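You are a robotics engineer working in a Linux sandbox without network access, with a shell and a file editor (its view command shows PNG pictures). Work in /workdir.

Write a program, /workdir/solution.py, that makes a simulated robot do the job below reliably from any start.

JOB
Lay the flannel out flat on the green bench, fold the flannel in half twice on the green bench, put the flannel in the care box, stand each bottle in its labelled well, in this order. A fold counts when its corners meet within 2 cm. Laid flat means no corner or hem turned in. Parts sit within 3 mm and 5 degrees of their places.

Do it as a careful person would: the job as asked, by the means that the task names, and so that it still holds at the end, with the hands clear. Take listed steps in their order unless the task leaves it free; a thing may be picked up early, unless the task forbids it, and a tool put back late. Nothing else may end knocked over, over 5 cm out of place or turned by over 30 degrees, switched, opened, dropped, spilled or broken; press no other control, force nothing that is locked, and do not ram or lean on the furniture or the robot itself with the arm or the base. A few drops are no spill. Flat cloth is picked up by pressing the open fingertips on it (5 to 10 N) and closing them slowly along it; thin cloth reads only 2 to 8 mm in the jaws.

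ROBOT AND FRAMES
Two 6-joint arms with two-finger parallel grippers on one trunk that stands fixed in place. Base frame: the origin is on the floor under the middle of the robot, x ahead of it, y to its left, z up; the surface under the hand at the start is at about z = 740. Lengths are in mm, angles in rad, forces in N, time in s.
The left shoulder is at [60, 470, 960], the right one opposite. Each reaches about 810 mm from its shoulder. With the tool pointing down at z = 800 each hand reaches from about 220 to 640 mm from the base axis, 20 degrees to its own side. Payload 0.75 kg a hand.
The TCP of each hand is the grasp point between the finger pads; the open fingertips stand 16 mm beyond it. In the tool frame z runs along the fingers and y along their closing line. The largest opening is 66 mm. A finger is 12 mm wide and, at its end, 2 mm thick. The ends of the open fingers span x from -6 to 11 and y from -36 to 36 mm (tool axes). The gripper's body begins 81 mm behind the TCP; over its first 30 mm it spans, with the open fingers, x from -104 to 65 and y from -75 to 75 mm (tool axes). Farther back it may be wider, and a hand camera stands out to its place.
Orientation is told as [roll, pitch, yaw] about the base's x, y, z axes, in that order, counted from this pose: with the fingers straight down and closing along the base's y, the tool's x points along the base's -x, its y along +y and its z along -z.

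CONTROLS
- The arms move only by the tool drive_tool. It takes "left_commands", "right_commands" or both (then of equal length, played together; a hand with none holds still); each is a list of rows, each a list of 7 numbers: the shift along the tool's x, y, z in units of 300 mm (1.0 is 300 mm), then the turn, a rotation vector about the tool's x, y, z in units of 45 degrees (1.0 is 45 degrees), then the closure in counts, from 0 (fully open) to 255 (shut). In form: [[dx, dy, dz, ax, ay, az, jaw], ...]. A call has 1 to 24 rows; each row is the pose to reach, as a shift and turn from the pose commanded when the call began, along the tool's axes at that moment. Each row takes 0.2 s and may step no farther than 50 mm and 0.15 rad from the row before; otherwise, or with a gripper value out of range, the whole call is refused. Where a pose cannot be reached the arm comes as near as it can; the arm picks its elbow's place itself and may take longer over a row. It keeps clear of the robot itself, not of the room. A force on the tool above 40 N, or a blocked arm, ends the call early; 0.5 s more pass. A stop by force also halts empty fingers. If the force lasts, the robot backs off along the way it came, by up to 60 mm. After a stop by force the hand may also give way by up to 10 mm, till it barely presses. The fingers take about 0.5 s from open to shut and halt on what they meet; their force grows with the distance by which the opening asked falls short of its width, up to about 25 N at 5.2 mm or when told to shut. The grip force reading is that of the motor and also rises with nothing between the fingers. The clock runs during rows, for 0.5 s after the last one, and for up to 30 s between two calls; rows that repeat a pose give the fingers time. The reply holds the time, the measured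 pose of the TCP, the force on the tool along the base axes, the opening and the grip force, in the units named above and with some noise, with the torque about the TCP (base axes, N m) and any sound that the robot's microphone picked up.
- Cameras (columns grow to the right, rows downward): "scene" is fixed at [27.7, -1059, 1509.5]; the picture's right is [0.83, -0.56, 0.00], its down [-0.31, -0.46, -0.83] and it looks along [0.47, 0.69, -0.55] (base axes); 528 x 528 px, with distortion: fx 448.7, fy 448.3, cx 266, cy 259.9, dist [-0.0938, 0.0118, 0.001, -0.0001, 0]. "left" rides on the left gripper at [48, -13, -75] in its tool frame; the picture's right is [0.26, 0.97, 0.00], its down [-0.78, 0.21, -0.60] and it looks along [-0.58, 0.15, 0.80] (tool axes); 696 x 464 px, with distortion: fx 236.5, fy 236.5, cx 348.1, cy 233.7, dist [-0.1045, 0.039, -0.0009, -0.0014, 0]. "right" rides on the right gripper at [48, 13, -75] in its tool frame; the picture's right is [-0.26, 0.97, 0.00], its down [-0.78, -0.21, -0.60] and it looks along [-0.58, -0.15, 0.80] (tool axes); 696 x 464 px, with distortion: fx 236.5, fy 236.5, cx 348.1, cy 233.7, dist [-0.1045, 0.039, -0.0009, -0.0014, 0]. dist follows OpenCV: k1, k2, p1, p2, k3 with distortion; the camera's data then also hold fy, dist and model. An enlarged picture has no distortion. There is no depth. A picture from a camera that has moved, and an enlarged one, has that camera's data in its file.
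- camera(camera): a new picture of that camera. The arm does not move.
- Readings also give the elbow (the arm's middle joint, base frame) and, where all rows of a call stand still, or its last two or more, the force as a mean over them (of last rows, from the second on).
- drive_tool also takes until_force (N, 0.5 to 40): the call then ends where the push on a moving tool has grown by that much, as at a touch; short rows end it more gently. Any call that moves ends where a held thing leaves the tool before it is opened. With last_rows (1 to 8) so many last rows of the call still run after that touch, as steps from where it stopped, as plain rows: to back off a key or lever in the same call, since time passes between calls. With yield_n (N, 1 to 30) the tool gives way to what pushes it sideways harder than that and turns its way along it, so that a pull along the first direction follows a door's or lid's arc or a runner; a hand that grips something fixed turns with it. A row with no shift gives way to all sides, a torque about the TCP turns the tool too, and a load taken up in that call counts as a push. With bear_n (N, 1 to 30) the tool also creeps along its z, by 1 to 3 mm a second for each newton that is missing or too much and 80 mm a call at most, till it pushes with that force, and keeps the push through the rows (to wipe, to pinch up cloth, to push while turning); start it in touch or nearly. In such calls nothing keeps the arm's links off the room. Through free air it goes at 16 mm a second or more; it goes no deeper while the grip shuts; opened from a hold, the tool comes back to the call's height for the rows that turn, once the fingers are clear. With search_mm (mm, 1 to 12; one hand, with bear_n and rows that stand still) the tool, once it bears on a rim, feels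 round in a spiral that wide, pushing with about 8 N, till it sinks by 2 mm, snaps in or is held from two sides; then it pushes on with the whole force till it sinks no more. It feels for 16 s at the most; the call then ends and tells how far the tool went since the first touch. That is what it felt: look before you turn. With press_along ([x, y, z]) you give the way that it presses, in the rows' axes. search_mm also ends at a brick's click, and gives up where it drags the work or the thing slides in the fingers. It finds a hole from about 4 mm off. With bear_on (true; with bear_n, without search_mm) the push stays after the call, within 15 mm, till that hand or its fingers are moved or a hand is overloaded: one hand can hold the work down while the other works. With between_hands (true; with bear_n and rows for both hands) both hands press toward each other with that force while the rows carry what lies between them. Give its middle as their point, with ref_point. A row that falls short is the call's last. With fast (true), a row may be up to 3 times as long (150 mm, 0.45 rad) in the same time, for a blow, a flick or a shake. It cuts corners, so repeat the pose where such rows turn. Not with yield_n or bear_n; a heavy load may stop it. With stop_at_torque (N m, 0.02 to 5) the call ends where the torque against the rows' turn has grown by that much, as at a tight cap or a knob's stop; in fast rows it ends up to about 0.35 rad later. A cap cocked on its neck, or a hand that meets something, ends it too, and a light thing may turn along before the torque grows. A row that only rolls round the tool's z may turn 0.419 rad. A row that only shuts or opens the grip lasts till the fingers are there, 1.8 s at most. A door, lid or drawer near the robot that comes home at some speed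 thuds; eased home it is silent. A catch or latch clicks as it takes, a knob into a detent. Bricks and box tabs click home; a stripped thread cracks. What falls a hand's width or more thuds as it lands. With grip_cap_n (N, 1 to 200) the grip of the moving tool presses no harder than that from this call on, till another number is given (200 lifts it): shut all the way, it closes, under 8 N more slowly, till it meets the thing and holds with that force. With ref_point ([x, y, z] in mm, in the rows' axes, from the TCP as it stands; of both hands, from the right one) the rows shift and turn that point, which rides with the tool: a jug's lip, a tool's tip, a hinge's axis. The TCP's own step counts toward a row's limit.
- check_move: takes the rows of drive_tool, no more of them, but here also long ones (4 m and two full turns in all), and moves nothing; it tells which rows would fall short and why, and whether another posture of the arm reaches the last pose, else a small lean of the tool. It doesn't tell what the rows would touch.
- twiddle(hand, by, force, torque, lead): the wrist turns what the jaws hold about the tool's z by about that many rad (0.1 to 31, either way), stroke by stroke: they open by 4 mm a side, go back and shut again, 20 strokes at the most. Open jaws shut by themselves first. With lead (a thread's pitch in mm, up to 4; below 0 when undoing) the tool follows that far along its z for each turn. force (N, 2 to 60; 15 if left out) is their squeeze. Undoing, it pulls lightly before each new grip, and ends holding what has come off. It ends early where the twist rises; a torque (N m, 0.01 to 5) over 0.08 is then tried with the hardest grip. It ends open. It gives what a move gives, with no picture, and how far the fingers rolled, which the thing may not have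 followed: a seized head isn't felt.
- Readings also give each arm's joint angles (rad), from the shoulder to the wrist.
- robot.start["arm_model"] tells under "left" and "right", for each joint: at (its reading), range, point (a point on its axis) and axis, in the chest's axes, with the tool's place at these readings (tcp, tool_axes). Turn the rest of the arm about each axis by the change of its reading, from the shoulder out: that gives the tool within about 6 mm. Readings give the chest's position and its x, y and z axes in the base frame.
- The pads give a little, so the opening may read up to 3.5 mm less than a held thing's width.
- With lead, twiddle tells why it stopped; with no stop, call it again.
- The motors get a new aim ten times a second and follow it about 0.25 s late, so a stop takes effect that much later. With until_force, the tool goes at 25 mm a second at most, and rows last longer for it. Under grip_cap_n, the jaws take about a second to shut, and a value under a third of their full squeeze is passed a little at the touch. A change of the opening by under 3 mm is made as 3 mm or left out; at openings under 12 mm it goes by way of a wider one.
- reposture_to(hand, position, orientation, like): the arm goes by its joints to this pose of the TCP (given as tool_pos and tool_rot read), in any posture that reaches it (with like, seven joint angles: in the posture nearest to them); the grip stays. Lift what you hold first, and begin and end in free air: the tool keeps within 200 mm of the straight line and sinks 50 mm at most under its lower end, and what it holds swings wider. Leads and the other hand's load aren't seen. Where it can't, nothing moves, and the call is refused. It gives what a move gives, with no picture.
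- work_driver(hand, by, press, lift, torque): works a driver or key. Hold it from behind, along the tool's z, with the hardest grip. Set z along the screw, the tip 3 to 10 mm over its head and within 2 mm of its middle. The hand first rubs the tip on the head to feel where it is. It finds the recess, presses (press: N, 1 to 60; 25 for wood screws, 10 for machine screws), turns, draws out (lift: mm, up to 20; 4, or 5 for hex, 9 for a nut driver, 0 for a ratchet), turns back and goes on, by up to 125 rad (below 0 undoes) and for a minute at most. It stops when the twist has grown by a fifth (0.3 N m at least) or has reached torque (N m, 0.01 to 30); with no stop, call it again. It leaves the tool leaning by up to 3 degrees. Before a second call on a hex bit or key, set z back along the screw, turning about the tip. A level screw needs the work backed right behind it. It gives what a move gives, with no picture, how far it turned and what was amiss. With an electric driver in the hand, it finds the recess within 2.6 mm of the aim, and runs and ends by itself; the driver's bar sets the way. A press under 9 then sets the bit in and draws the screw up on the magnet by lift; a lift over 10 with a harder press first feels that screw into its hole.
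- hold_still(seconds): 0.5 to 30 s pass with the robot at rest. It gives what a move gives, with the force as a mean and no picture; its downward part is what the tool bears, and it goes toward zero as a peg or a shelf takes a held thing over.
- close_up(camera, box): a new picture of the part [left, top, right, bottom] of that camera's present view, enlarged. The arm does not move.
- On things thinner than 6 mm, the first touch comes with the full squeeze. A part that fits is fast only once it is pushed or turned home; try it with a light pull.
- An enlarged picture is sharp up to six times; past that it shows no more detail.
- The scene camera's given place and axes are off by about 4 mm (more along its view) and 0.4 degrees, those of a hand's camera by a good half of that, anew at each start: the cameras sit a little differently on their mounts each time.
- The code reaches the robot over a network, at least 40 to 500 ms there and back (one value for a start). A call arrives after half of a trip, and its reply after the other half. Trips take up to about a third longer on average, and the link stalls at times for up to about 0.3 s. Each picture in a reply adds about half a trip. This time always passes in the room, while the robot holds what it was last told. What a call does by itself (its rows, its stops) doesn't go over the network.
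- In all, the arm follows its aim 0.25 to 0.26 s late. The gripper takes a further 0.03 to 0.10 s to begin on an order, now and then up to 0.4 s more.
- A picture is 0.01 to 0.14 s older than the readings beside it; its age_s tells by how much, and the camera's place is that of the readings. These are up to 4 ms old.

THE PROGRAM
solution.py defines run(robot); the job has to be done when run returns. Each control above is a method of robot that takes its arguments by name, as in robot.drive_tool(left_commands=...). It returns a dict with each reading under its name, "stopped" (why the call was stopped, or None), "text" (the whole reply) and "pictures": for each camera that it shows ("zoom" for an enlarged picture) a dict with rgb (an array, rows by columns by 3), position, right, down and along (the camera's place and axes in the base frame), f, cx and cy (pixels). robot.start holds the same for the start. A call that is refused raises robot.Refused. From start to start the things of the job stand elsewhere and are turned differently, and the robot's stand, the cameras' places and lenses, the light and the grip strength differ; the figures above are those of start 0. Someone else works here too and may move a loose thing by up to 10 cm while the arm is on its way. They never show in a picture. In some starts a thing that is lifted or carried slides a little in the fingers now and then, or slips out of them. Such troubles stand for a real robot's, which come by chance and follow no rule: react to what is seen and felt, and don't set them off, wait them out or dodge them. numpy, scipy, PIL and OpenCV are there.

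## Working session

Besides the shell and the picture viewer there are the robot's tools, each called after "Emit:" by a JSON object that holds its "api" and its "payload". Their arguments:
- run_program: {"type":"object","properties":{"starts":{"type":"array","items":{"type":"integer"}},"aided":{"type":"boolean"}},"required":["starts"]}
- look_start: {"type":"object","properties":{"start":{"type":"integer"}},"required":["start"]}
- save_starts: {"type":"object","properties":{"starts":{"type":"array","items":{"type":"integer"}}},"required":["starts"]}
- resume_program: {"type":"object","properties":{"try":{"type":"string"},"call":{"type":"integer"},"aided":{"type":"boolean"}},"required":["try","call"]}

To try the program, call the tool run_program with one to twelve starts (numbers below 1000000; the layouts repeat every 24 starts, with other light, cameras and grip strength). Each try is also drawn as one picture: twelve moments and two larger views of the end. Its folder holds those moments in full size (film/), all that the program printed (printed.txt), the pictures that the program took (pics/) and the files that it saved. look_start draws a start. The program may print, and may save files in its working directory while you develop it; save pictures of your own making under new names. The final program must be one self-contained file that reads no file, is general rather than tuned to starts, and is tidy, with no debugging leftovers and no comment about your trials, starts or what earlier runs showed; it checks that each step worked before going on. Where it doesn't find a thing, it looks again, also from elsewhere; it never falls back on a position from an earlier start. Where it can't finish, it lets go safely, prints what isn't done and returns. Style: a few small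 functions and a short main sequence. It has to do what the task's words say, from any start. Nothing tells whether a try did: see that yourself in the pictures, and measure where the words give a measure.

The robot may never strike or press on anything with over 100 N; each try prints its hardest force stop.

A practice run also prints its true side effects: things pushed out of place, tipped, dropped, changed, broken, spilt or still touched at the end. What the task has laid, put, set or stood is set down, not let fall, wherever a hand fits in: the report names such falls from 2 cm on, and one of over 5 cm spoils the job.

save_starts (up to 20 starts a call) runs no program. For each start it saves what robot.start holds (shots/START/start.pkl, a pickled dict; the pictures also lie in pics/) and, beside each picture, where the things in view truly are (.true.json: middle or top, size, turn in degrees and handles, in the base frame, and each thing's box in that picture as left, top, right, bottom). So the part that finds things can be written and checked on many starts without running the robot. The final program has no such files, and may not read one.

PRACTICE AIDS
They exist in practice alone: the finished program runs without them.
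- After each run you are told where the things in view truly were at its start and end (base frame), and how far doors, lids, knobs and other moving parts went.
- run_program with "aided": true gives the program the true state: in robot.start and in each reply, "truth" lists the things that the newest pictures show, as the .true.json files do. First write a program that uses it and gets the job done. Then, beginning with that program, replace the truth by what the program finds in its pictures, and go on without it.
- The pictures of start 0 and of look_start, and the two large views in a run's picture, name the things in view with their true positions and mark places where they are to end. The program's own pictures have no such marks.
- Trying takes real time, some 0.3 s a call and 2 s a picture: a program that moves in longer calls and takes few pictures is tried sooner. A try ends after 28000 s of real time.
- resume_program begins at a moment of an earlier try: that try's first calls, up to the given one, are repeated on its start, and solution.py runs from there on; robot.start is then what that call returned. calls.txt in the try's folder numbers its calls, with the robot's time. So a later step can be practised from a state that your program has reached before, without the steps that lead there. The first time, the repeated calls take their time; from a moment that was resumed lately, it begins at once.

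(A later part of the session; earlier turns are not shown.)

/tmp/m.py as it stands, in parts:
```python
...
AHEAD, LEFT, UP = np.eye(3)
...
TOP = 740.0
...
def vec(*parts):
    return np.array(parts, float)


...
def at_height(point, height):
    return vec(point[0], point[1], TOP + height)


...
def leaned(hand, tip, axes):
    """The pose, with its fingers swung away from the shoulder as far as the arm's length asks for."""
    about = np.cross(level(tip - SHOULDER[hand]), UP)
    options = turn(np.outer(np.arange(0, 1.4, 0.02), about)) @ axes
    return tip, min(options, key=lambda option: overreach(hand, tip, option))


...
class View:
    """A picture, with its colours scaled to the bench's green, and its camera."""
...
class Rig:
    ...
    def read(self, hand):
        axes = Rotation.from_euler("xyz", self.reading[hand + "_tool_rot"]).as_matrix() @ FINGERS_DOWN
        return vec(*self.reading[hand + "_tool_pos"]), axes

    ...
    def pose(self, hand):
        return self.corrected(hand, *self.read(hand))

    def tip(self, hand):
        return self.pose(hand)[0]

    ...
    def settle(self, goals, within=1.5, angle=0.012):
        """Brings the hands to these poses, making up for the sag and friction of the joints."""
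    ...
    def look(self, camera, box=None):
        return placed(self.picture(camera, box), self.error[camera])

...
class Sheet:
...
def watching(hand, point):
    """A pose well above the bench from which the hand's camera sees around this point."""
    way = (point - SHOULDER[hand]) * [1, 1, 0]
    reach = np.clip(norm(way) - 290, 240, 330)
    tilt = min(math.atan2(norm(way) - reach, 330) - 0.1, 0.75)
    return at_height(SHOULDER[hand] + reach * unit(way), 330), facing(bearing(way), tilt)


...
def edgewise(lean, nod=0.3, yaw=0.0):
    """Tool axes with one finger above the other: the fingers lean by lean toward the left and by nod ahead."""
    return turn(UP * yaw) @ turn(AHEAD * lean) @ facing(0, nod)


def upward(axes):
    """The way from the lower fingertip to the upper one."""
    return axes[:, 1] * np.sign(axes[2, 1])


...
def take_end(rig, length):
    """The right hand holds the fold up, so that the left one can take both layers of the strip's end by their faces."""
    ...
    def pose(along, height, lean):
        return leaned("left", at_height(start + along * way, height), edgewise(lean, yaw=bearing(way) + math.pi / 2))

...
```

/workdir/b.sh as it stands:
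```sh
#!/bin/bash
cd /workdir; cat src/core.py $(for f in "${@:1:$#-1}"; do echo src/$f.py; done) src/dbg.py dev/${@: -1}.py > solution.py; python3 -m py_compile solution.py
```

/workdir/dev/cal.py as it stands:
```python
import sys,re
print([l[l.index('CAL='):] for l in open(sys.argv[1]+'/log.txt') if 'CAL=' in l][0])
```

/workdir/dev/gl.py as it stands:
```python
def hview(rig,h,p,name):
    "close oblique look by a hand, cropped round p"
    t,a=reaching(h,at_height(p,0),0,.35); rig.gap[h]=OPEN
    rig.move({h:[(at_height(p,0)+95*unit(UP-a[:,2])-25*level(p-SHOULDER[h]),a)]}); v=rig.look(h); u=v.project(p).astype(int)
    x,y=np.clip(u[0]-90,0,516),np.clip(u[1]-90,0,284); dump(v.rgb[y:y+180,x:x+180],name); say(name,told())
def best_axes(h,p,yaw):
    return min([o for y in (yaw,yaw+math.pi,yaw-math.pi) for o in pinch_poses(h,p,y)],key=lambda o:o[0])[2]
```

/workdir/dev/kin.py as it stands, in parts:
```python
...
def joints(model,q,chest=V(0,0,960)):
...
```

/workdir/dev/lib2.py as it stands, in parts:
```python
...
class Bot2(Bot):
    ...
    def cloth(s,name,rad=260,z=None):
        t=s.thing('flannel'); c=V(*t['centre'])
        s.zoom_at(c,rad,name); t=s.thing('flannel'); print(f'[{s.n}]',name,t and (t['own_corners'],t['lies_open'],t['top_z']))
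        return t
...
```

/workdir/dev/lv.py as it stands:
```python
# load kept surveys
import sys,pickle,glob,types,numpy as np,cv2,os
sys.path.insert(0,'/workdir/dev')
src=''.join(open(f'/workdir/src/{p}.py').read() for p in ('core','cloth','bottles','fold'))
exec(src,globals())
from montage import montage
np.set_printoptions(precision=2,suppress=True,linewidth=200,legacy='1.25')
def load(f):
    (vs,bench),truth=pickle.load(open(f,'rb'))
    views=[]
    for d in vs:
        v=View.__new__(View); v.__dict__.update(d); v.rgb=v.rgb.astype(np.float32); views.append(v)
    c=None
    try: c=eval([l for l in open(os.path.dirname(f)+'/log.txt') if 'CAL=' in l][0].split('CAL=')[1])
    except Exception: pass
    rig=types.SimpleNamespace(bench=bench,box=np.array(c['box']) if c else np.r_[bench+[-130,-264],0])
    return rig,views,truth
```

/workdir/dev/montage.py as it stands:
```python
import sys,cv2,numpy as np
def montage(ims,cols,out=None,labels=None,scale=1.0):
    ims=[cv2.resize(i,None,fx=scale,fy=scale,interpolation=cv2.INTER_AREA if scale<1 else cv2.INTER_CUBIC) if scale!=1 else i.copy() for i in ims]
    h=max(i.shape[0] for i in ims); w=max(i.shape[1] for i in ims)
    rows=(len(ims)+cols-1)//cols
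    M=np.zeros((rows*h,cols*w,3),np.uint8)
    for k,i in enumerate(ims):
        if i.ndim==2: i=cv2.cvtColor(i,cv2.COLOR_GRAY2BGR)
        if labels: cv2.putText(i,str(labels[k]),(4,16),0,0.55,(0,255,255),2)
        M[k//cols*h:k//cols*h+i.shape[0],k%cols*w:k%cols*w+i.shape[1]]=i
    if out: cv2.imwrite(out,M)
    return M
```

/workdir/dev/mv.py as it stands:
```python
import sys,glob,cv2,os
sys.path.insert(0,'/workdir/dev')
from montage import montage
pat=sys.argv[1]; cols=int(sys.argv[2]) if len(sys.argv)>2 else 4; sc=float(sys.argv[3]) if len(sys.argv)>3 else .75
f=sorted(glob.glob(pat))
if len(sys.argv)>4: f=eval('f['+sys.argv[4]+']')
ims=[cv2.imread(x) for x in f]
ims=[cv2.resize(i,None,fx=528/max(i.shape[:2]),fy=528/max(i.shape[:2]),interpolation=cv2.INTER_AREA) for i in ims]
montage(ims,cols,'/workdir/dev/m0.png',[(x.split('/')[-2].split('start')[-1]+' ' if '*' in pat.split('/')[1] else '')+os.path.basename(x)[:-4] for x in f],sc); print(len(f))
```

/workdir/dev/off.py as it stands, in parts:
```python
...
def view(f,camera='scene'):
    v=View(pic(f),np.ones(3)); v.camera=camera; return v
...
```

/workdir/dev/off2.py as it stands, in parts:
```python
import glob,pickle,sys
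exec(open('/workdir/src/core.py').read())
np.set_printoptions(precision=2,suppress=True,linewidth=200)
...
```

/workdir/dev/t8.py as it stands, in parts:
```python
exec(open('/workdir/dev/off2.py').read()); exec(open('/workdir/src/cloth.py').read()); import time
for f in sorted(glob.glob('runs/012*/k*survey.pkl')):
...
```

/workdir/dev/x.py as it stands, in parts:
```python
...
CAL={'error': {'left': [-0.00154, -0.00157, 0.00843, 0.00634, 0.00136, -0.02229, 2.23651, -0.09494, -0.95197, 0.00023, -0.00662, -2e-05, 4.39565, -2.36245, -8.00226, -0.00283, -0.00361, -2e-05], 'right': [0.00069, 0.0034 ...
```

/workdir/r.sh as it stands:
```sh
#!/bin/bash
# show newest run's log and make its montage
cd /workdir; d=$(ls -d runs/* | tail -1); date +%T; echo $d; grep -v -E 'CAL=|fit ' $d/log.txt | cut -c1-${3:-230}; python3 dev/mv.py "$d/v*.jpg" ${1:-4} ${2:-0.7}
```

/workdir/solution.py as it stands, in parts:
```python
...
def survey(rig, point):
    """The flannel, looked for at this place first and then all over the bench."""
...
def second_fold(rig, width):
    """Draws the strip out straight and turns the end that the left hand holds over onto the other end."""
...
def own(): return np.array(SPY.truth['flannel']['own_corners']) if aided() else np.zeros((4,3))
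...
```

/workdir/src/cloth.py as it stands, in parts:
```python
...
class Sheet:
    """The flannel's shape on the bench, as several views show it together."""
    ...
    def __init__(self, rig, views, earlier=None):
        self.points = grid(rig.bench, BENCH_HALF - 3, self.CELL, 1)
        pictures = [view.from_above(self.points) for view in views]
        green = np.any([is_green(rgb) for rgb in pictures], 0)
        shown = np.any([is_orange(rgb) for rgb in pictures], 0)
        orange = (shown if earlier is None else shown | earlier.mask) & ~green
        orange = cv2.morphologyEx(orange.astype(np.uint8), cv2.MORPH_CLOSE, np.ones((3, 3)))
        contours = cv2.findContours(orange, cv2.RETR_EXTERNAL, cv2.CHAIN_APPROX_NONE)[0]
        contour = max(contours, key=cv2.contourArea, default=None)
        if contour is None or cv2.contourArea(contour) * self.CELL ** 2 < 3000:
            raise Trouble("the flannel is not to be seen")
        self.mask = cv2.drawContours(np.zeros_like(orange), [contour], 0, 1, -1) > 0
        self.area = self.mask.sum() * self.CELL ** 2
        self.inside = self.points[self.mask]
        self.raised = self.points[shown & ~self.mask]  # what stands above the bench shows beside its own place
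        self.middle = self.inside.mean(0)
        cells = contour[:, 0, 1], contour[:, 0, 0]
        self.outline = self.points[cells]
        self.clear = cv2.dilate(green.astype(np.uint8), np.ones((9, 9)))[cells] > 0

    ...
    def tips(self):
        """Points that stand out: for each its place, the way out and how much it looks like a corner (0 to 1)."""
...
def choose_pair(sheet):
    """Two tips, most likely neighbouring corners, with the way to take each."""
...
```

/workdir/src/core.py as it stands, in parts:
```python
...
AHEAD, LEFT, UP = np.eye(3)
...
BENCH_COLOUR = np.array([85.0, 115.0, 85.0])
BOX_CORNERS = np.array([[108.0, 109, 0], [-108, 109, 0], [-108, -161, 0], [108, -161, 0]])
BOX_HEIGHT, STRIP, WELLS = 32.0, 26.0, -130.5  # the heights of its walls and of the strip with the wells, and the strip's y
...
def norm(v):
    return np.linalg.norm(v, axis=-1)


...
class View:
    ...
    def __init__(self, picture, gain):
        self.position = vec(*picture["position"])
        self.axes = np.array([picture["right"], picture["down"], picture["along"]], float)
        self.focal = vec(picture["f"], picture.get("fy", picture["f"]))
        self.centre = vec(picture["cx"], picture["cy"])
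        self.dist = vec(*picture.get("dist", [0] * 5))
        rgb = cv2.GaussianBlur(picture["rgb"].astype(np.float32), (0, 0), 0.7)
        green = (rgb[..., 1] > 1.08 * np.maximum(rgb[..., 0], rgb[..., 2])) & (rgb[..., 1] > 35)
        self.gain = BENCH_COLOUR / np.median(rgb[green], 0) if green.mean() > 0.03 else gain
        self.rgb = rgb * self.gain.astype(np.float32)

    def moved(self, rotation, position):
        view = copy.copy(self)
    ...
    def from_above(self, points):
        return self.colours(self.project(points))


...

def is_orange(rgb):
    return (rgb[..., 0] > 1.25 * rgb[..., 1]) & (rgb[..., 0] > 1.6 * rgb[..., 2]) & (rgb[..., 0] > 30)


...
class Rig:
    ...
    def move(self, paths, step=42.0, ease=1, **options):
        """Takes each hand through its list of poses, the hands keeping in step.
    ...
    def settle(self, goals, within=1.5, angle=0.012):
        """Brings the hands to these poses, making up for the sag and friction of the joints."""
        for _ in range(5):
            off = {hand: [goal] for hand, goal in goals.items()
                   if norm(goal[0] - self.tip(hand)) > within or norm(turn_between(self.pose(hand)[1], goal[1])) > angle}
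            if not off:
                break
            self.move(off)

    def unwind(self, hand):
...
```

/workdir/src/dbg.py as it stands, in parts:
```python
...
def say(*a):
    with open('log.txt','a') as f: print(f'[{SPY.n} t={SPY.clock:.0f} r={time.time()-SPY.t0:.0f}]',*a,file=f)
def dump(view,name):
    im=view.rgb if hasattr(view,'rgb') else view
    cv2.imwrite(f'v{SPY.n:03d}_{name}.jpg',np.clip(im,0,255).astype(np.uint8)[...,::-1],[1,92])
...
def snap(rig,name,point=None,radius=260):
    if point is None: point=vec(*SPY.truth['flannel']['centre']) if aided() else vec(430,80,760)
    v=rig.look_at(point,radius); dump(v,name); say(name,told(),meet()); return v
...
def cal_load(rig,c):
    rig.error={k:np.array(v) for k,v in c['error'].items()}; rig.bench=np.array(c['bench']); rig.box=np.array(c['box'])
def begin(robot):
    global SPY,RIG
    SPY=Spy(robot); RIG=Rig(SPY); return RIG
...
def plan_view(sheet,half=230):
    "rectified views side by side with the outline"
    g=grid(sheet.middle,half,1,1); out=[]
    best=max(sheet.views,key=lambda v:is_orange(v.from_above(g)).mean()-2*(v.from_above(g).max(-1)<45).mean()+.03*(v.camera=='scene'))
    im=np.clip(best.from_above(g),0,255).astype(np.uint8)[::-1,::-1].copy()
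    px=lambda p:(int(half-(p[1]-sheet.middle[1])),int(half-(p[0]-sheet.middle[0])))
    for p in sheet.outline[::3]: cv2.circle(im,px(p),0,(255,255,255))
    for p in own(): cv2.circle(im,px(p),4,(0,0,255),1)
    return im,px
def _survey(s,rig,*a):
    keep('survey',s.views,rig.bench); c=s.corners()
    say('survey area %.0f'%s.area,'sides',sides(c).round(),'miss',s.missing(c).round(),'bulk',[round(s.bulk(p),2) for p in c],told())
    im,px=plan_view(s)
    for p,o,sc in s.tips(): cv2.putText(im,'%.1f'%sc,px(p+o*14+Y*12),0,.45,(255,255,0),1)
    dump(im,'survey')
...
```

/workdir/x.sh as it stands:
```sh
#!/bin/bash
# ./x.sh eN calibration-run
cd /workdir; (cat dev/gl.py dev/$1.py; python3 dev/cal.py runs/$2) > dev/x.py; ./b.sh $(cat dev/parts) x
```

View /workdir/dev/m0.png

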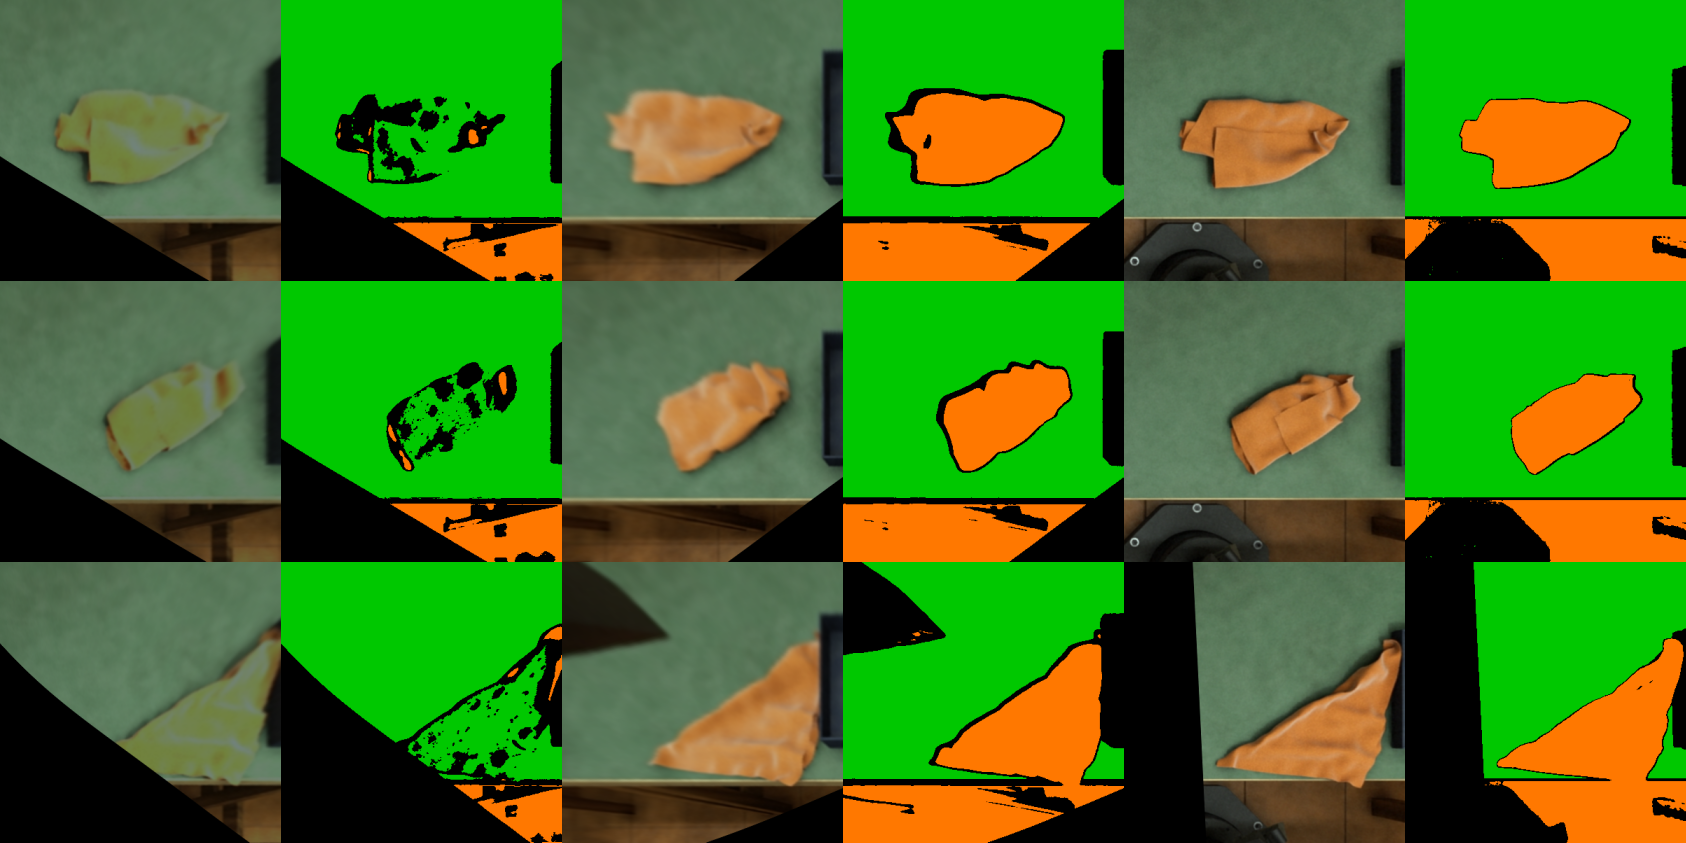

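```bash
cd /workdir; python3 - <<'E'
exec(open('/workdir/dev/lv.py').read())
import json
seen={}
for d in sorted(glob.glob('/workdir/runs/*')):
    f=sorted(glob.glob(d+'/k*_survey.pkl'))
    if not f: continue
    s=int(d.split('start')[1])
    if s in seen: continue
    try: rig,views,t=load(f[0])
    except Exception as e: continue
    seen[s]=[round(float(v.gain[0]),2) for v in views]
print(dict(sorted(seen.items())))
g=[]
for d in sorted(glob.glob('/workdir/shots/*')):
    s=pickle.load(open(d+'/start.pkl','rb'))
    g.append((int(d.split('/')[-1]),[round(float(View(p,np.ones(3)*9).gain[0]),2) for k,p in s['pictures'].items()]))
print(sorted(g))
fs=sorted(glob.glob('/workdir/runs/067_start33/pics/*left.png'))
ims=[cv2.imread(f) for f in fs[3::9][:6]]
montage(ims,3,'/workdir/dev/m0.png',['']*18,0.7)
E
```

```text
{0: [0.86, 0.9, 0.97], 1: [0.59, 0.81, 0.87], 2: [0.88, 0.9, 1.13], 3: [0.88, 0.87, 1.05], 4: [0.86, 0.83, 1.13], 5: [0.75, 0.85, 0.93], 6: [0.86, 0.9, 1.14], 8: [0.76, 0.9, 1.07], 9: [0.66, 0.77, 0.95], 10: [0.71, 0.71, 0.65], 11: [0.78, 1.02, 1.18], 12: [0.74, 0.82, 1.06], 13: [0.77, 0.98, 1.15], 14: [0.66, 0.79, 0.84], 19: [0.88, 0.88, 1.17], 21: [0.71, 1.01, 1.06], 24: [0.67, 0.76, 0.9], 25: [0.77, 0.89, 1.1], 26: [0.72, 0.72, 0.86], 28: [0.95, 0.86, 1.24], 31: [0.88, 1.09, 1.2], 33: [0.4, 0.83, 0.98], 36: [0.78, 1.25, 1.11], 37: [0.72, 0.71, 0.88], 40: [0.93, 1.05, 1.29], 41: [0.78, 0.97, 1.04], 42: [0.51, 0.78, 0.82], 44: [0.75, 0.79, 1.0]}
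[(0, [0.98, 0.96, 0.83]), (1, [0.93, 0.67, 0.64]), (2, [1.11, 0.91, 0.86]), (3, [1.03, 0.84, 0.83]), (4, [1.17, 0.75, 0.91]), (5, [0.98, 1.1, 0.74]), (6, [1.21, 1.08, 0.84]), (7, [0.74, 1.05, 0.75]), (8, [1.16, 0.93, 0.77]), (9, [1.03, 0.82, 0.67]), (10, [0.71, 0.81, 0.63]), (11, [1.22, 1.23, 0.77]), (12, [1.04, 0.98, 0.68]), (13, [1.16, 1.03, 0.75]), (14, [0.9, 0.84, 0.72]), (15, [1.46, 0.75, 0.87]), (16, [0.96, 0.8, 1.21]), (17, [1.15, 0.84, 0.9]), (18, [1.0, 0.74, 0.64]), (19, [1.26, 1.12, 0.85]), (20, [0.88, 0.73, 0.72]), (21, [1.14, 1.17, 0.71]), (22, [1.24, 0.82, 1.02]), (23, [1.34, 1.09, 0.88]), (24, [0.89, 0.83, 0.69]), (25, [1.18, 0.82, 0.77]), (26, [0.89, 0.72, 0.67]), (48, [1.26, 0.97, 0.89])]
```

View /workdir/dev/m0.png

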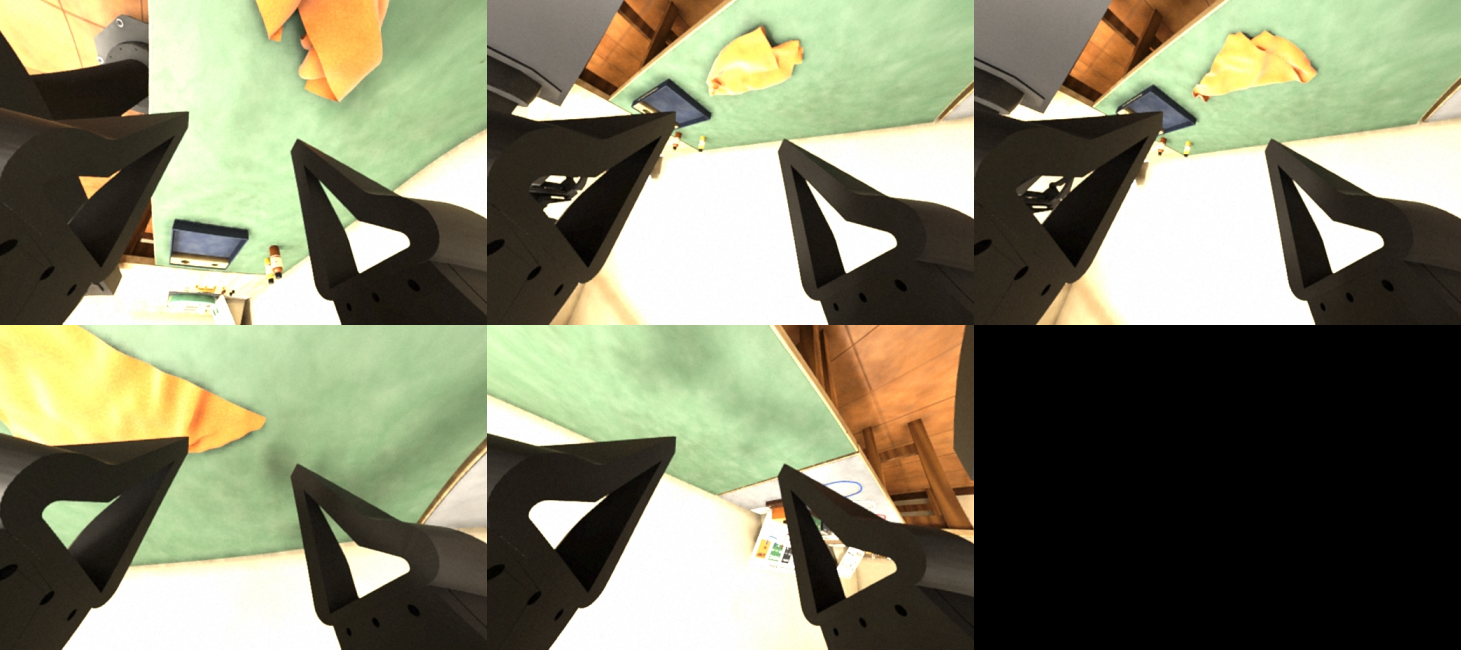

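```bash
cd /workdir; python3 - <<'E'
import re
p='src/core.py'; s=open(p).read()
s=s.replace("""        self.rgb = rgb * self.gain.astype(np.float32)
""","""        self.rgb = rgb * self.gain.astype(np.float32)
        self.rgb[..., 0] = np.where(rgb[..., 0] > GLARE, self.rgb.max(-1), self.rgb[..., 0])
""")
s=s.replace("""def is_orange(rgb):
    return (rgb[..., 0] > 1.25 * rgb[..., 1]) & (rgb[..., 0] > 1.6 * rgb[..., 2]) & (rgb[..., 0] > 30)
""","""def is_orange(rgb, gain):
    glaring = (rgb[..., 0] > GLARE * gain[0]) & (rgb[..., 1] > 1.3 * rgb[..., 2])
    return glaring | (rgb[..., 0] > 1.25 * rgb[..., 1]) & (rgb[..., 0] > 1.6 * rgb[..., 2]) & (rgb[..., 0] > 30)
""")
s=s.replace("""BOX_CORNERS = np""","""GLARE = 245  # a red this bright is overexposed
BOX_CORNERS = np""")
open(p,'w').write(s)
p='src/cloth.py'; s=open(p).read()
s=s.replace("np.any([is_orange(rgb) for rgb in pictures], 0)","np.any([is_orange(rgb, view.gain) for rgb, view in zip(pictures, views)], 0)")
open(p,'w').write(s)
p='src/dbg.py'; s=open(p).read()
s=s.replace("is_orange(v.from_above(g))","is_orange(v.from_above(g),v.gain)")
open(p,'w').write(s)
p='dev/lv.py'; s=open(p).read()
s=s.replace("views.append(v)","v.rgb[...,0]=np.where(v.rgb[...,0]>GLARE*v.gain[0]-1,v.rgb.max(-1),v.rgb[...,0]); views.append(v)")
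open(p,'w').write(s)
E
python3 - <<'E'
exec(open('/workdir/dev/lv.py').read())
for st,n in ((33,111),(33,152),(33,296),(33,232),(31,141),(31,183),(36,307),(28,167),(28,186),(42,157),(42,181),(40,200)):
    rig,views,t=load(f'/workdir/runs/067_start{st}/k{n}_survey.pkl'); s=Sheet(rig,views); own=np.array(t['flannel']['own_corners'])
    print(st,n,int(s.area),t['flannel']['lies_open'],'bench',rig.bench.round(),[(p[:2].round().astype(int).tolist(),round(sc,2),int(norm((own-p)[:,:2]).min())) for p,o,sc in s.tips()])
    r=choose_pair(s); print('    ',r and [x[0][:2].round().tolist() for x in r.values()])
E
```

```text
33 111 35572 0.39 bench [604.  20.] [([491, -52], 0.7, 36), ([526, 203], 0.02, 60), ([481, 253], 0.06, 29), ([479, 253], 0.04, 27), ([437, 254], 0.5, 15), ([374, 199], 0.52, 87)]
     [[437.0, 254.0], [491.0, -52.0]]
33 152 24144 0.27 bench [604.  20.] [([497, -65], 0.03, 55), ([538, -58], 0.46, 64), ([538, 25], 0.0, 55), ([455, 163], 0.05, 24), ([358, 128], 0.39, 80)]
     [[358.0, 128.0], [538.0, -58.0]]
33 296 41946 0.44 bench [604.  20.] [([310, -86], 0.21, 11), ([586, -161], 0.1, 54), ([334, 188], 0.01, 9)]
     [[334.0, 188.0], [310.0, -86.0]]
33 232 44460 0.49 bench [604.  20.] [([614, -149], 0.32, 28), ([644, -137], 0.49, 35), ([640, 218], 0.05, 51), ([602, 245], 0.29, 5), ([455, 64], 0.1, 11)]
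     [[455.0, 64.0], [644.0, -137.0]]
31 141 67540 0.73 bench [542.  25.] [([628, -143], 0.77, 7), ([773, 54], 0.01, 40), ([589, 289], 0.88, 8)]
     None
31 183 47574 0.52 bench [542.  25.] [([254, -62], 0.0, 44), ([478, 76], 0.72, 8), ([478, 78], 0.71, 10), ([290, 283], 0.85, 5), ([256, 240], 0.0, 56)]
     [[290.0, 283.0], [254.0, -62.0]]
36 307 40466 0.44 bench [499. -81.] [([580, -224], 0.58, 12), ([608, 166], 0.21, 13), ([469, -37], 0.0, 6)]
     [[608.0, 166.0], [580.0, -224.0]]
28 167 76576 0.82 bench [491. -76.] [([419, -200], 0.99, 7), ([602, -136], 0.17, 66), ([623, 163], 0.6, 8), ([352, 97], 0.36, 3)]
     [[352.0, 97.0], [419.0, -200.0]]
28 186 76221 0.82 bench [491. -76.] [([394, -185], 0.64, 11), ([595, -130], 0.17, 64), ([604, 166], 0.67, 7), ([353, 92], 0.15, 10)]
     [[604.0, 166.0], [595.0, -130.0]]
42 157 67077 0.74 bench [600.  23.] [([306, -77], 0.32, 10), ([579, -38], 0.81, 5), ([479, 245], 0.31, 1), ([320, 209], 0.65, 81)]
     [[320.0, 209.0], [306.0, -77.0]]
42 181 64406 0.71 bench [600.  23.] [([320, -80], 0.36, 10), ([585, -32], 0.86, 4), ([473, 242], 0.37, 4), ([326, 197], 0.25, 73)]
     [[326.0, 197.0], [320.0, -80.0]]
40 200 77451 0.8 bench [494.  22.] [([615, -89], 0.24, 44), ([614, 204], 0.43, 16), ([368, 163], 0.08, 16)]
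     [[614.0, 204.0], [615.0, -89.0]]
```

```bash
cd /workdir; cat > dev/g35.py <<'E'
def run(robot):
    rig=begin(robot); cal_load(rig,CAL)
    d0=rig.drive
    def d(shifts,*a,**k):
        try: return d0(shifts,*a,**k)
        finally:
            r=rig.reading; h='left'
            if h in shifts: say('L',len(shifts[h]),rig.tip(h),'low %.1f'%((rig.tip(h)-rig.gap[h]/2*upward(rig.pose(h)[1]))[2]-TOP),'F',r[h+'_ft_force'],'M',r[h+'_moment'],np.round(r[h+'_joint angles'],2).tolist(),'R',rig.tip('right'),r['right_ft_force'])
    rig.drive=d
    try:
        take_end(rig,307)
    except Trouble:
        say(rig.reading['text'][-600:]); snap(rig,'trouble',rig.tip('left'),120); dump(rig.look('left'),'l'); dump(rig.look('right'),'r')
E
./x.sh g35 067_start25
```

```text
(no output)
```

Emit:
{"api": "resume_program", "payload": {"try": "067_start25", "call": 178, "aided": true}}

```text
start 25: the program ran to its end; ended at 290 s after 31 calls; force stops 1, the hardest at 45 N; side effects: ck flannel is still touched; picture: runs/068_start25/film.png
truly, at the start (base frame, mm): flannel middle [423.0, 139.0, 761.0], its own corners [[462.0, 102.0, 741.0], [398.0, 39.0, 748.0], [372.0, 92.0, 751.0], [474.0, 277.0, 744.0]], 28% lying open; green bench top [498.0, -80.0, 740.0], turned -90.0 degrees; care box top [368.0, -344.0, 744.0], turned -90.0 degrees; polish bottle middle [543.0, -327.0, 791.0], turned -174.0 degrees; oil bottle middle [656.0, -238.0, 785.0], turned -60.0 degrees; care box middle [368.0, -370.0, 756.0], turned -90.0 degrees
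truly, at the end (base frame, mm): flannel middle [377.0, 41.0, 751.0], its own corners [[450.0, 182.0, 747.0], [447.0, -104.0, 742.0], [440.0, -103.0, 741.0], [450.0, 185.0, 744.0]], 44% lying open; green bench top [498.0, -80.0, 740.0], turned -90.0 degrees; care box top [368.0, -344.0, 744.0], turned -90.0 degrees; polish bottle middle [543.0, -327.0, 791.0], turned -174.0 degrees; oil bottle middle [547.0, -449.0, 785.0], turned -76.0 degrees; blue plug middle [416.0, 590.0, 747.0], turned -90.0 degrees
```

```bash
cd /workdir; ./r.sh 3 0.8 330
```

```text
19:18:50
runs/068_start25
[4 t=249 r=11] L 3 [332.8 161.  787.4] low 47.4 F [7.2, -4.6, -6.7] M [0.03, -0.05, -0.06] [0.58, 0.42, 0.0, 2.19, 1.32, 0.61, -2.21] R [ 320.6 -111.8  821.7] [5.7, 7.0, -6.0]
[5 t=250 r=12] L 1 [333.9 160.2 795.3] low 55.3 F [7.1, -3.0, -7.5] M [-0.18, 0.16, -0.04] [0.58, 0.39, 0.0, 2.2, 1.33, 0.61, -2.2] R [ 320.5 -111.9  821.7] [5.3, 5.8, -6.2]
[13 t=268 r=50] clamp right 2.2
[14 t=270 r=55] L 5 [333.8 159.6 797.7] low 57.5 F [3.7, -2.7, -3.7] M [0.07, -0.07, 0.11] [0.59, 0.39, 0.0, 2.21, 1.34, 0.61, -2.22] R [330.7  91.8 776.4] [-0.1, -0.8, 0.3]
[15 t=272 r=58] L 4 [333.4 218.5 844.2] low 104.0 F [6.7, -4.4, -5.7] M [0.06, -0.08, 0.12] [0.42, 0.19, 0.0, 2.28, 1.07, 0.74, -2.06] R [330.7  91.8 776.5] [-0.5, -1.4, -0.3]
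[17 t=277 r=74] L 19 [343.5 227.2 799.5] low 36.5 F [3.0, -1.6, 3.8] M [-0.16, 0.01, -0.15] [0.26, 0.46, 0.0, 2.34, 1.55, 0.94, -0.57] R [334.9  89.5 803.6] [5.9, 9.1, -4.9]
[18 t=279 r=78] L 7 [338.3 152.  773.7] low 11.4 F [-4.6, 3.4, 4.7] M [-0.13, 0.01, -0.21] [0.5, 0.58, 0.0, 2.23, 1.78, 0.82, -0.55] R [334.9  89.4 803.9] [5.2, 8.0, -6.1]
[19 t=280 r=80] L 1 [340.9 150.1 772.5] low 10.2 F [-2.9, 2.6, -0.2] M [-0.21, 0.04, 0.01] [0.51, 0.58, 0.0, 2.22, 1.78, 0.8, -0.55] R [334.9  89.4 804.1] [4.1, 7.5, -5.9]
[20 t=281 r=81] L 1 [340.7 148.6 774.3] low 11.9 F [-3.2, 2.3, -1.1] M [0.17, -0.05, 0.14] [0.51, 0.58, 0.0, 2.22, 1.78, 0.81, -0.55] R [335.1  89.5 804.7] [4.1, 7.8, -6.0]
[21 t=282 r=83] L 1 [340.  148.9 774.2] low 11.8 F [-1.5, 0.6, -3.4] M [0.09, -0.06, 0.11] [0.51, 0.58, 0.0, 2.22, 1.78, 0.81, -0.55] R [335.1  89.5 804.8] [4.3, 7.7, -4.3]
[22 t=282 r=84] L 1 [340.4 148.7 774.4] low 12.0 F [2.3, -1.2, -7.5] M [0.0, 0.02, -0.11] [0.51, 0.58, 0.0, 2.22, 1.78, 0.81, -0.55] R [335.1  89.4 805. ] [4.0, 7.7, -5.0]
[23 t=283 r=87] L 1 [340.9 148.2 775.5] low 13.1 F [2.7, -1.1, -7.6] M [-0.1, 0.02, -0.07] [0.51, 0.58, 0.0, 2.22, 1.78, 0.81, -0.55] R [335.1  89.4 805.1] [4.6, 6.4, -4.1]
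[24 t=286 r=96] WRIST left [0.536, 0.599, 0.0, 2.152, 2.143, 0.705, -1.398] [396.3, 143.6, 783.4]
[24 t=286 r=96] L 11 [412.8 140.7 782.4] low 15.4 F [-5.8, 2.8, 4.6] M [-0.21, -0.02, -0.04] [0.54, 0.6, 0.0, 2.15, 2.14, 0.7, -1.4] R [334.   97.  792.9] [1.0, 0.4, 2.7]
[25 t=287 r=98] WRIST left [0.534, 0.609, 0.0, 2.145, 2.136, 0.7, -1.377] [396.5, 144.8, 778.2]
[25 t=287 r=98] L 1 [412.9 141.9 777. ] low 10.1 F [-9.0, 5.9, 12.6] M [0.44, 0.23, 0.18] [0.53, 0.61, 0.0, 2.14, 2.14, 0.7, -1.38] R [333.7  97.  792.4] [-0.1, -0.5, 4.1]
[26 t=287 r=100] WRIST left [0.529, 0.614, 0.0, 2.143, 2.129, 0.71, -1.37] [396.7, 145.3, 778.0]
[26 t=287 r=100] L 1 [413.1 142.3 777. ] low 9.9 F [-11.0, 8.5, 17.6] M [0.56, 0.36, 0.2] [0.53, 0.61, 0.0, 2.14, 2.13, 0.71, -1.37] R [333.6  96.9 792.1] [0.5, -0.7, 3.5]
[27 t=288 r=101] WRIST left [0.529, 0.616, 0.0, 2.143, 2.135, 0.71, -1.372] [397.1, 145.7, 777.6]
[27 t=288 r=101] L 1 [413.6 142.8 776.6] low 9.5 F [-13.4, 15.7, 26.1] M [0.79, 0.77, -0.14] [0.53, 0.62, 0.0, 2.14, 2.13, 0.71, -1.37] R [333.4  96.8 791.9] [0.5, -0.2, 3.3]
[28 t=289 r=102] WRIST left [0.529, 0.614, 0.0, 2.145, 2.136, 0.712, -1.365] [397.1, 145.4, 778.3]
[28 t=289 r=102] STOP stopped in row 1 (left hand): the force on the tool passed its limit at 45 N (the readings are from after the stop); the commanded
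[28 t=289 r=102] TROUBLE stopped in row 1 (left hand): the force on the tool passed its limit at 45 N (the readings are from after the stop); the commanded pose is now the measured one
[28 t=289 r=102] L 1 [413.6 142.5 777.3] low 10.1 F [-3.2, 3.7, 5.1] M [0.53, 0.31, 0.19] [0.53, 0.61, 0.0, 2.14, 2.14, 0.71, -1.36] R [333.5  96.5 791.7] [0.9, 2.5, 0.7]
[28 t=289 r=102] ]
right_ft_force: [0.9, 2.5, 0.7]
right_moment: [-0.11, 0.09, 0.19]
right_finger_gap: 2.2
right_grip_force: 32.4
right_joint angles: [1.002, 0.803, 0.0, 1.375, 0.915, 0.463, -1.227]
right_elbow: [198.1, -253.2, 1125.9]
left joints allow a turn about the tool's z of: [1.571, -4.363]
chest position: [-0.0, -0.0, 960.0]
chest axes: [[1.0, -0.0001, 0.0003], [0.0001, 1.0, -0.0001], [-0.0003, 0.0001, 1.0]]
stops so far: 1, the hardest at 45 N
stopped in row 1 (left hand): the force on the tool passed its limit at 45 N (the readings are from after the stop); the commanded pose is now the measured one
[29 t=289 r=103] trouble [[450, 182, 747], [447, -104, 742], [440, -103, 741], [450, 185, 744]] open 0.44 top 812.0 [4, 7, 285, 286, 288, 289]
3
```

```bash
cd /workdir; cat dev/cal.py; python3 - <<'E'
p='src/core.py'; s=open(p).read()
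s=s.replace("""            if not off:
                break
            self.move(off)
""","""            if not off or any(self.reading[hand + "_ft_force"][2] > 13 for hand in off):
                break
            self.move(off)
""")
s=s.replace('"""Brings the hands to these poses, making up for the sag and friction of the joints."""','"""Brings the hands to these poses, making up for the sag and friction of the joints, unless one stands on something."""')
open(p,'w').write(s)
E
cat > dev/cal.py <<'E'
import sys,glob,json,os
out={}
for d in sorted(glob.glob('/workdir/runs/*')):
    try:
        l=[x for x in open(d+'/log.txt') if 'CAL=' in x][0]
        f=sorted(glob.glob(d+'/pics/*scene.json'))[0]
    except Exception: continue
    if int(os.path.basename(d)[:3])<int(sys.argv[1][-3:]) : continue
    out[tuple(round(x) for x in json.load(open(f))['position'])]=eval(l.split('CAL=')[1])
print('CALS=',repr(out))
print("""def resumed(robot):
    rig=begin(robot); cal_load(rig,CALS[min(CALS,key=lambda k:norm(rig.scene.position-k))]); return rig""")
E
cat > x.sh <<'E'
#!/bin/bash
# ./x.sh gN first-batch-number
cd /workdir; (cat dev/gl.py dev/$1.py; python3 dev/cal.py ${2:-067}) > dev/x.py; ./b.sh $(cat dev/parts) x
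E
cat > dev/g36.py <<'E'
def run(robot):
    rig=resumed(robot)
    m0=rig.move; n=[0]
    def m(paths,*a,**k):
        r=m0(paths,*a,**k)
        if len(paths.get('left',[]))>1: 
            h='left'; say('L',rig.tip(h),'low %.1f'%((rig.tip(h)-rig.gap[h]/2*upward(rig.pose(h)[1]))[2]-TOP),'F',rig.reading[h+'_ft_force']); snap(rig,'step',rig.tip('left')-40*Y,130); dump(rig.look('left'),'l')
        return r
    rig.move=m
    try:
        c=own(); 
        take_end(rig,307); dump(rig.look('right'),'r'); second_fold(rig,293); survey(rig, rig.tip("left") + 60 * LEFT)
    except Trouble:
        snap(rig,'trouble',rig.tip('left'),120)
E
./x.sh g36 067; grep -c . solution.py; ls runs/067_start44/pics | head -3
```

```text
import sys,re
print([l[l.index('CAL='):] for l in open(sys.argv[1]+'/log.txt') if 'CAL=' in l][0])
1225
000_left.json
000_left.png
000_right.json
```

Emit:
{"api": "resume_program", "payload": {"try": "067_start44", "call": 178, "aided": true}}

```text
start 44: the program ran to its end; ended at 405 s after 55 calls; force stops 0; side effects: none; picture: runs/069_start44/film.png
truly, at the start (base frame, mm): flannel middle [374.0, 155.0, 759.0], its own corners [[452.0, 127.0, 741.0], [392.0, 50.0, 742.0], [314.0, 143.0, 741.0], [475.0, 264.0, 748.0]], 30% lying open; green bench top [498.0, -80.0, 740.0], turned -90.0 degrees; care box top [368.0, -344.0, 744.0], turned -90.0 degrees; polish bottle middle [747.0, -301.0, 791.0], turned -159.0 degrees; oil bottle middle [559.0, -325.0, 785.0], turned -60.0 degrees; care box middle [368.0, -370.0, 756.0], turned -90.0 degrees
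truly, at the end (base frame, mm): flannel middle [373.0, 140.0, 746.0], its own corners [[433.0, 58.0, 749.0], [440.0, 65.0, 741.0], [435.0, 64.0, 741.0], [441.0, 69.0, 751.0]], 26% lying open; green bench top [498.0, -80.0, 740.0], turned -90.0 degrees; care box top [368.0, -344.0, 744.0], turned -90.0 degrees; polish bottle middle [545.0, -446.0, 791.0], turned -119.0 degrees; oil bottle middle [559.0, -325.0, 785.0], turned -60.0 degrees; care box middle [368.0, -370.0, 756.0], turned -90.0 degrees
```

```bash
cd /workdir; ./r.sh 4 0.65 200 | grep -v WRIST
```

```text
19:33:02
runs/069_start44
[12 t=335 r=61] clamp right 2.1
[17 t=348 r=104] L [338.5 146.5 775.1] low 12.7 F [-4.1, 2.5, 4.4]
[18 t=348 r=107] step [[431, 187, 741], [460, -106, 741], [455, -108, 742], [426, 187, 741]] open 0.43 top 817.0 [5, 5, 294, 295, 296, 296]
[23 t=355 r=138] L [411.2 135.3 778.9] low 11.9 F [-6.5, 2.5, 4.3]
[24 t=355 r=142] step [[450, 176, 743], [454, -102, 741], [449, -105, 743], [447, 179, 742]] open 0.43 top 807.0 [4, 6, 278, 281, 281, 284]
[27 t=362 r=164] clamp left 2.3
[30 t=366 r=176] end_taken [[457, 165, 763], [453, -103, 741], [448, -105, 743], [438, 177, 744]] open 0.48 top 774.0 [6, 29, 269, 271, 280, 282]
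[30 t=366 r=176] gaps [2.3, 35.6]
[38 t=385 r=249] L [402.8 103.  789.5] low 49.5 F [-5.6, 10.3, 2.8]
[39 t=385 r=250] step [[447, 84, 793], [439, 66, 741], [434, 64, 742], [448, 89, 785]] open 0.26 top 810.0 [5, 9, 50, 52, 56, 56]
[47 t=397 r=284] L [393.3  57.4 847.3] low 102.0 F [1.4, -2.5, -6.1]
[48 t=397 r=285] step [[433, 58, 749], [440, 65, 741], [435, 64, 741], [441, 69, 751]] open 0.26 top 770.0 [5, 10, 11, 13, 13, 14]
[50 t=397 r=287] fold2 [[433, 58, 749], [440, 65, 741], [435, 64, 741], [441, 69, 751]] open 0.26 top 770.0 [5, 10, 11, 13, 13, 14]
[50 t=397 r=287] gaps [25.6, 65.7]
[55 t=403 r=293] survey area 23591 sides [158. 149. 156. 147.] miss [6. 4. 3. 3.] bulk [0.02, 0.04, 0.1, 0.01] [[433, 58, 749], [440, 65, 741], [435, 64, 741], [441, 69, 751]] open 0.26 top 770.0
12
```

View /workdir/dev/m0.png

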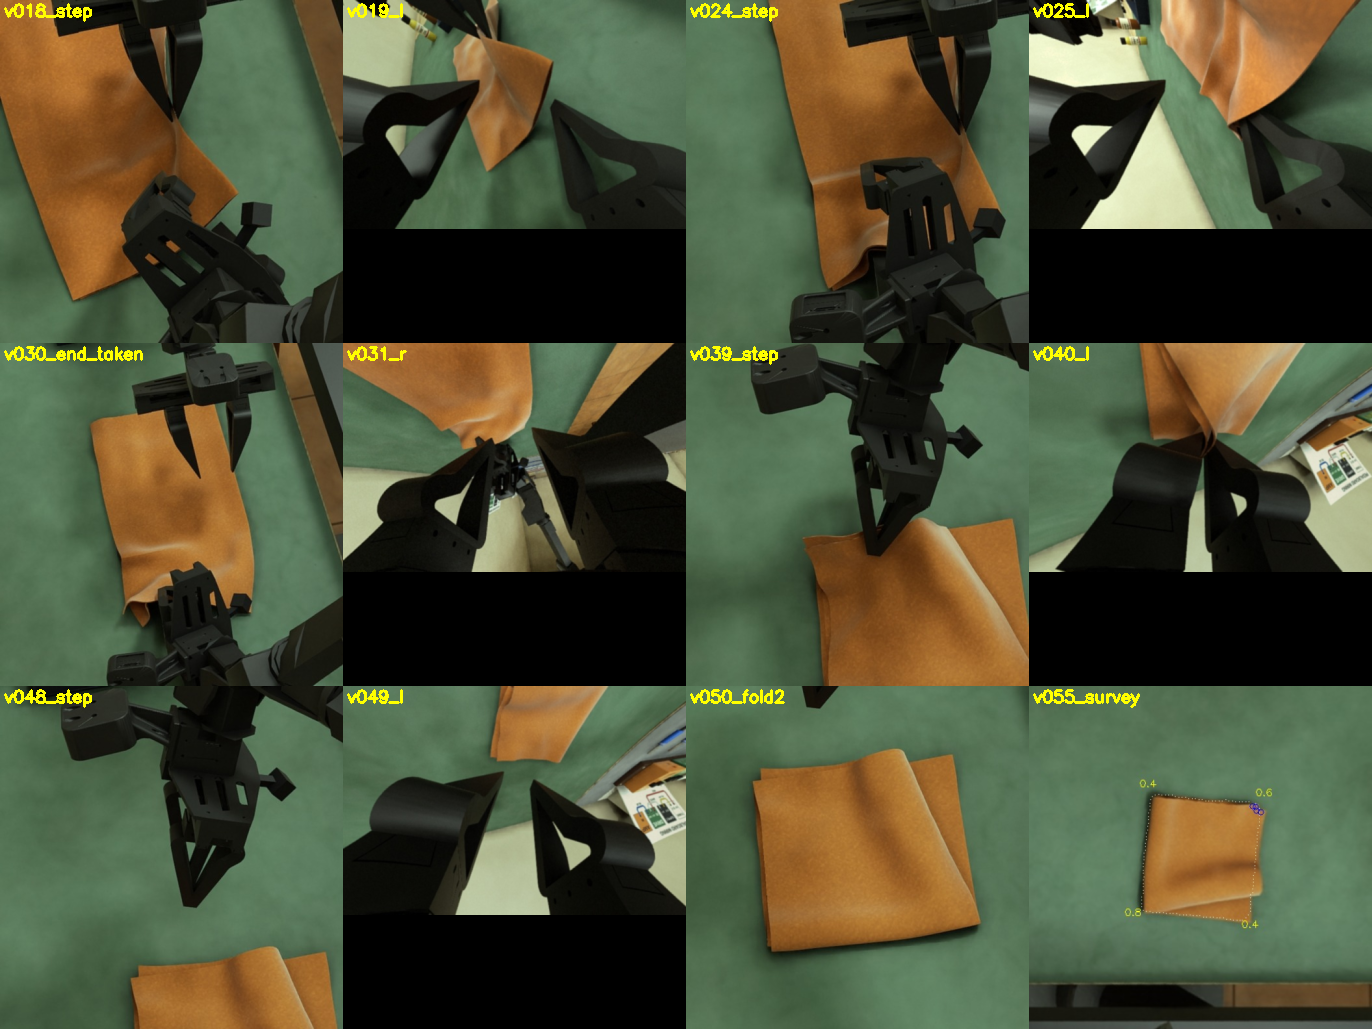

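```bash
cd /workdir; cat > dev/g37.py <<'E'
def attempt(rig,width,name,path,mid=False):
    start = vec(rig.tip("left")[0] + 8, 335, TOP)
    rig.move({"left": [(start + 32 * UP, edgewise(-0.9))]}, 20, ease=5)
    c=own(); way=-Y; start=rig.tip('left'); travel=2*(start[1]-c[:,1].min())-width-10
    def pose(along, height, lean, yaw=0, side=0):
        along=along if along>0 else travel+along
        return leaned("left", at_height(start + along * way+side*X, height), edgewise(lean, yaw=yaw))
    rig.move({"left":[pose(*p) for p in path[:3]]},14,ease=3)
    if mid: snap(rig,name+'m',vec(390,200,760),170)
    rig.move({"left":[pose(*p) for p in path[3:]]},14,ease=3)
    rig.settle({"left": pose(0, 24, 0.5)}, 2, 0.1); snap(rig,name,vec(390,130,750),130)
    rig.move({"left":[pose(-40,90,.3),pose(100,130,-.2),pose(1,50,-.8)]},25,ease=3)
def run(robot):
    rig=resumed(robot)
    try:
        take_end(rig,307); rig.move({"right": [watching("right", vec(400,130,740))]})
        attempt(rig,293,'A',[(14,58,-.4),(47,72,.15),(89,68,.45),(124,66,.5),(-70,66,.5),(-5,45,.5)],True)
        attempt(rig,293,'B',[(14,58,-.6),(47,66,-.2),(89,55,0),(124,46,.1),(-50,44,.1),(-5,32,.4)],True)
        attempt(rig,293,'C',[(14,58,-.4,-.3),(47,72,.15,-.5),(89,68,.45,-.5),(124,66,.5,-.5),(-70,66,.5,-.4),(-5,45,.5,-.1)],True)
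        attempt(rig,293,'D',[(14,58,-.6),(47,72,-.4),(89,72,-.3),(124,66,-.3),(-60,60,-.2),(-5,40,.4)],True)
    except Trouble:
        snap(rig,'trouble',rig.tip('left'),120)
E
./x.sh g37 067
```

```text
(no output)
```

Emit:
{"api": "resume_program", "payload": {"try": "067_start44", "call": 178, "aided": true}}

```text
start 44: the program ran to its end; ended at 438 s after 58 calls; force stops 0; side effects: ck flannel is still touched; picture: runs/070_start44/film.png
truly, at the start (base frame, mm): flannel middle [374.0, 155.0, 759.0], its own corners [[452.0, 127.0, 741.0], [392.0, 50.0, 742.0], [314.0, 143.0, 741.0], [475.0, 264.0, 748.0]], 30% lying open; green bench top [498.0, -80.0, 740.0], turned -90.0 degrees; care box top [368.0, -344.0, 744.0], turned -90.0 degrees; polish bottle middle [747.0, -301.0, 791.0], turned -159.0 degrees; oil bottle middle [559.0, -325.0, 785.0], turned -60.0 degrees; care box middle [368.0, -370.0, 756.0], turned -90.0 degrees
truly, at the end (base frame, mm): flannel middle [391.0, 223.0, 755.0], its own corners [[475.0, 355.0, 796.0], [441.0, 73.0, 742.0], [437.0, 73.0, 742.0], [476.0, 353.0, 791.0]], 44% lying open; green bench top [498.0, -80.0, 740.0], turned -90.0 degrees; care box top [368.0, -344.0, 744.0], turned -90.0 degrees; polish bottle middle [545.0, -446.0, 791.0], turned -119.0 degrees; oil bottle middle [559.0, -325.0, 785.0], turned -60.0 degrees; blue plug middle [416.0, 590.0, 747.0], turned -90.0 degrees; blue lead middle [299.0, 650.0, 743.0]; care box middle [368.0, -370.0, 756.0], turned -90.0 degrees
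```

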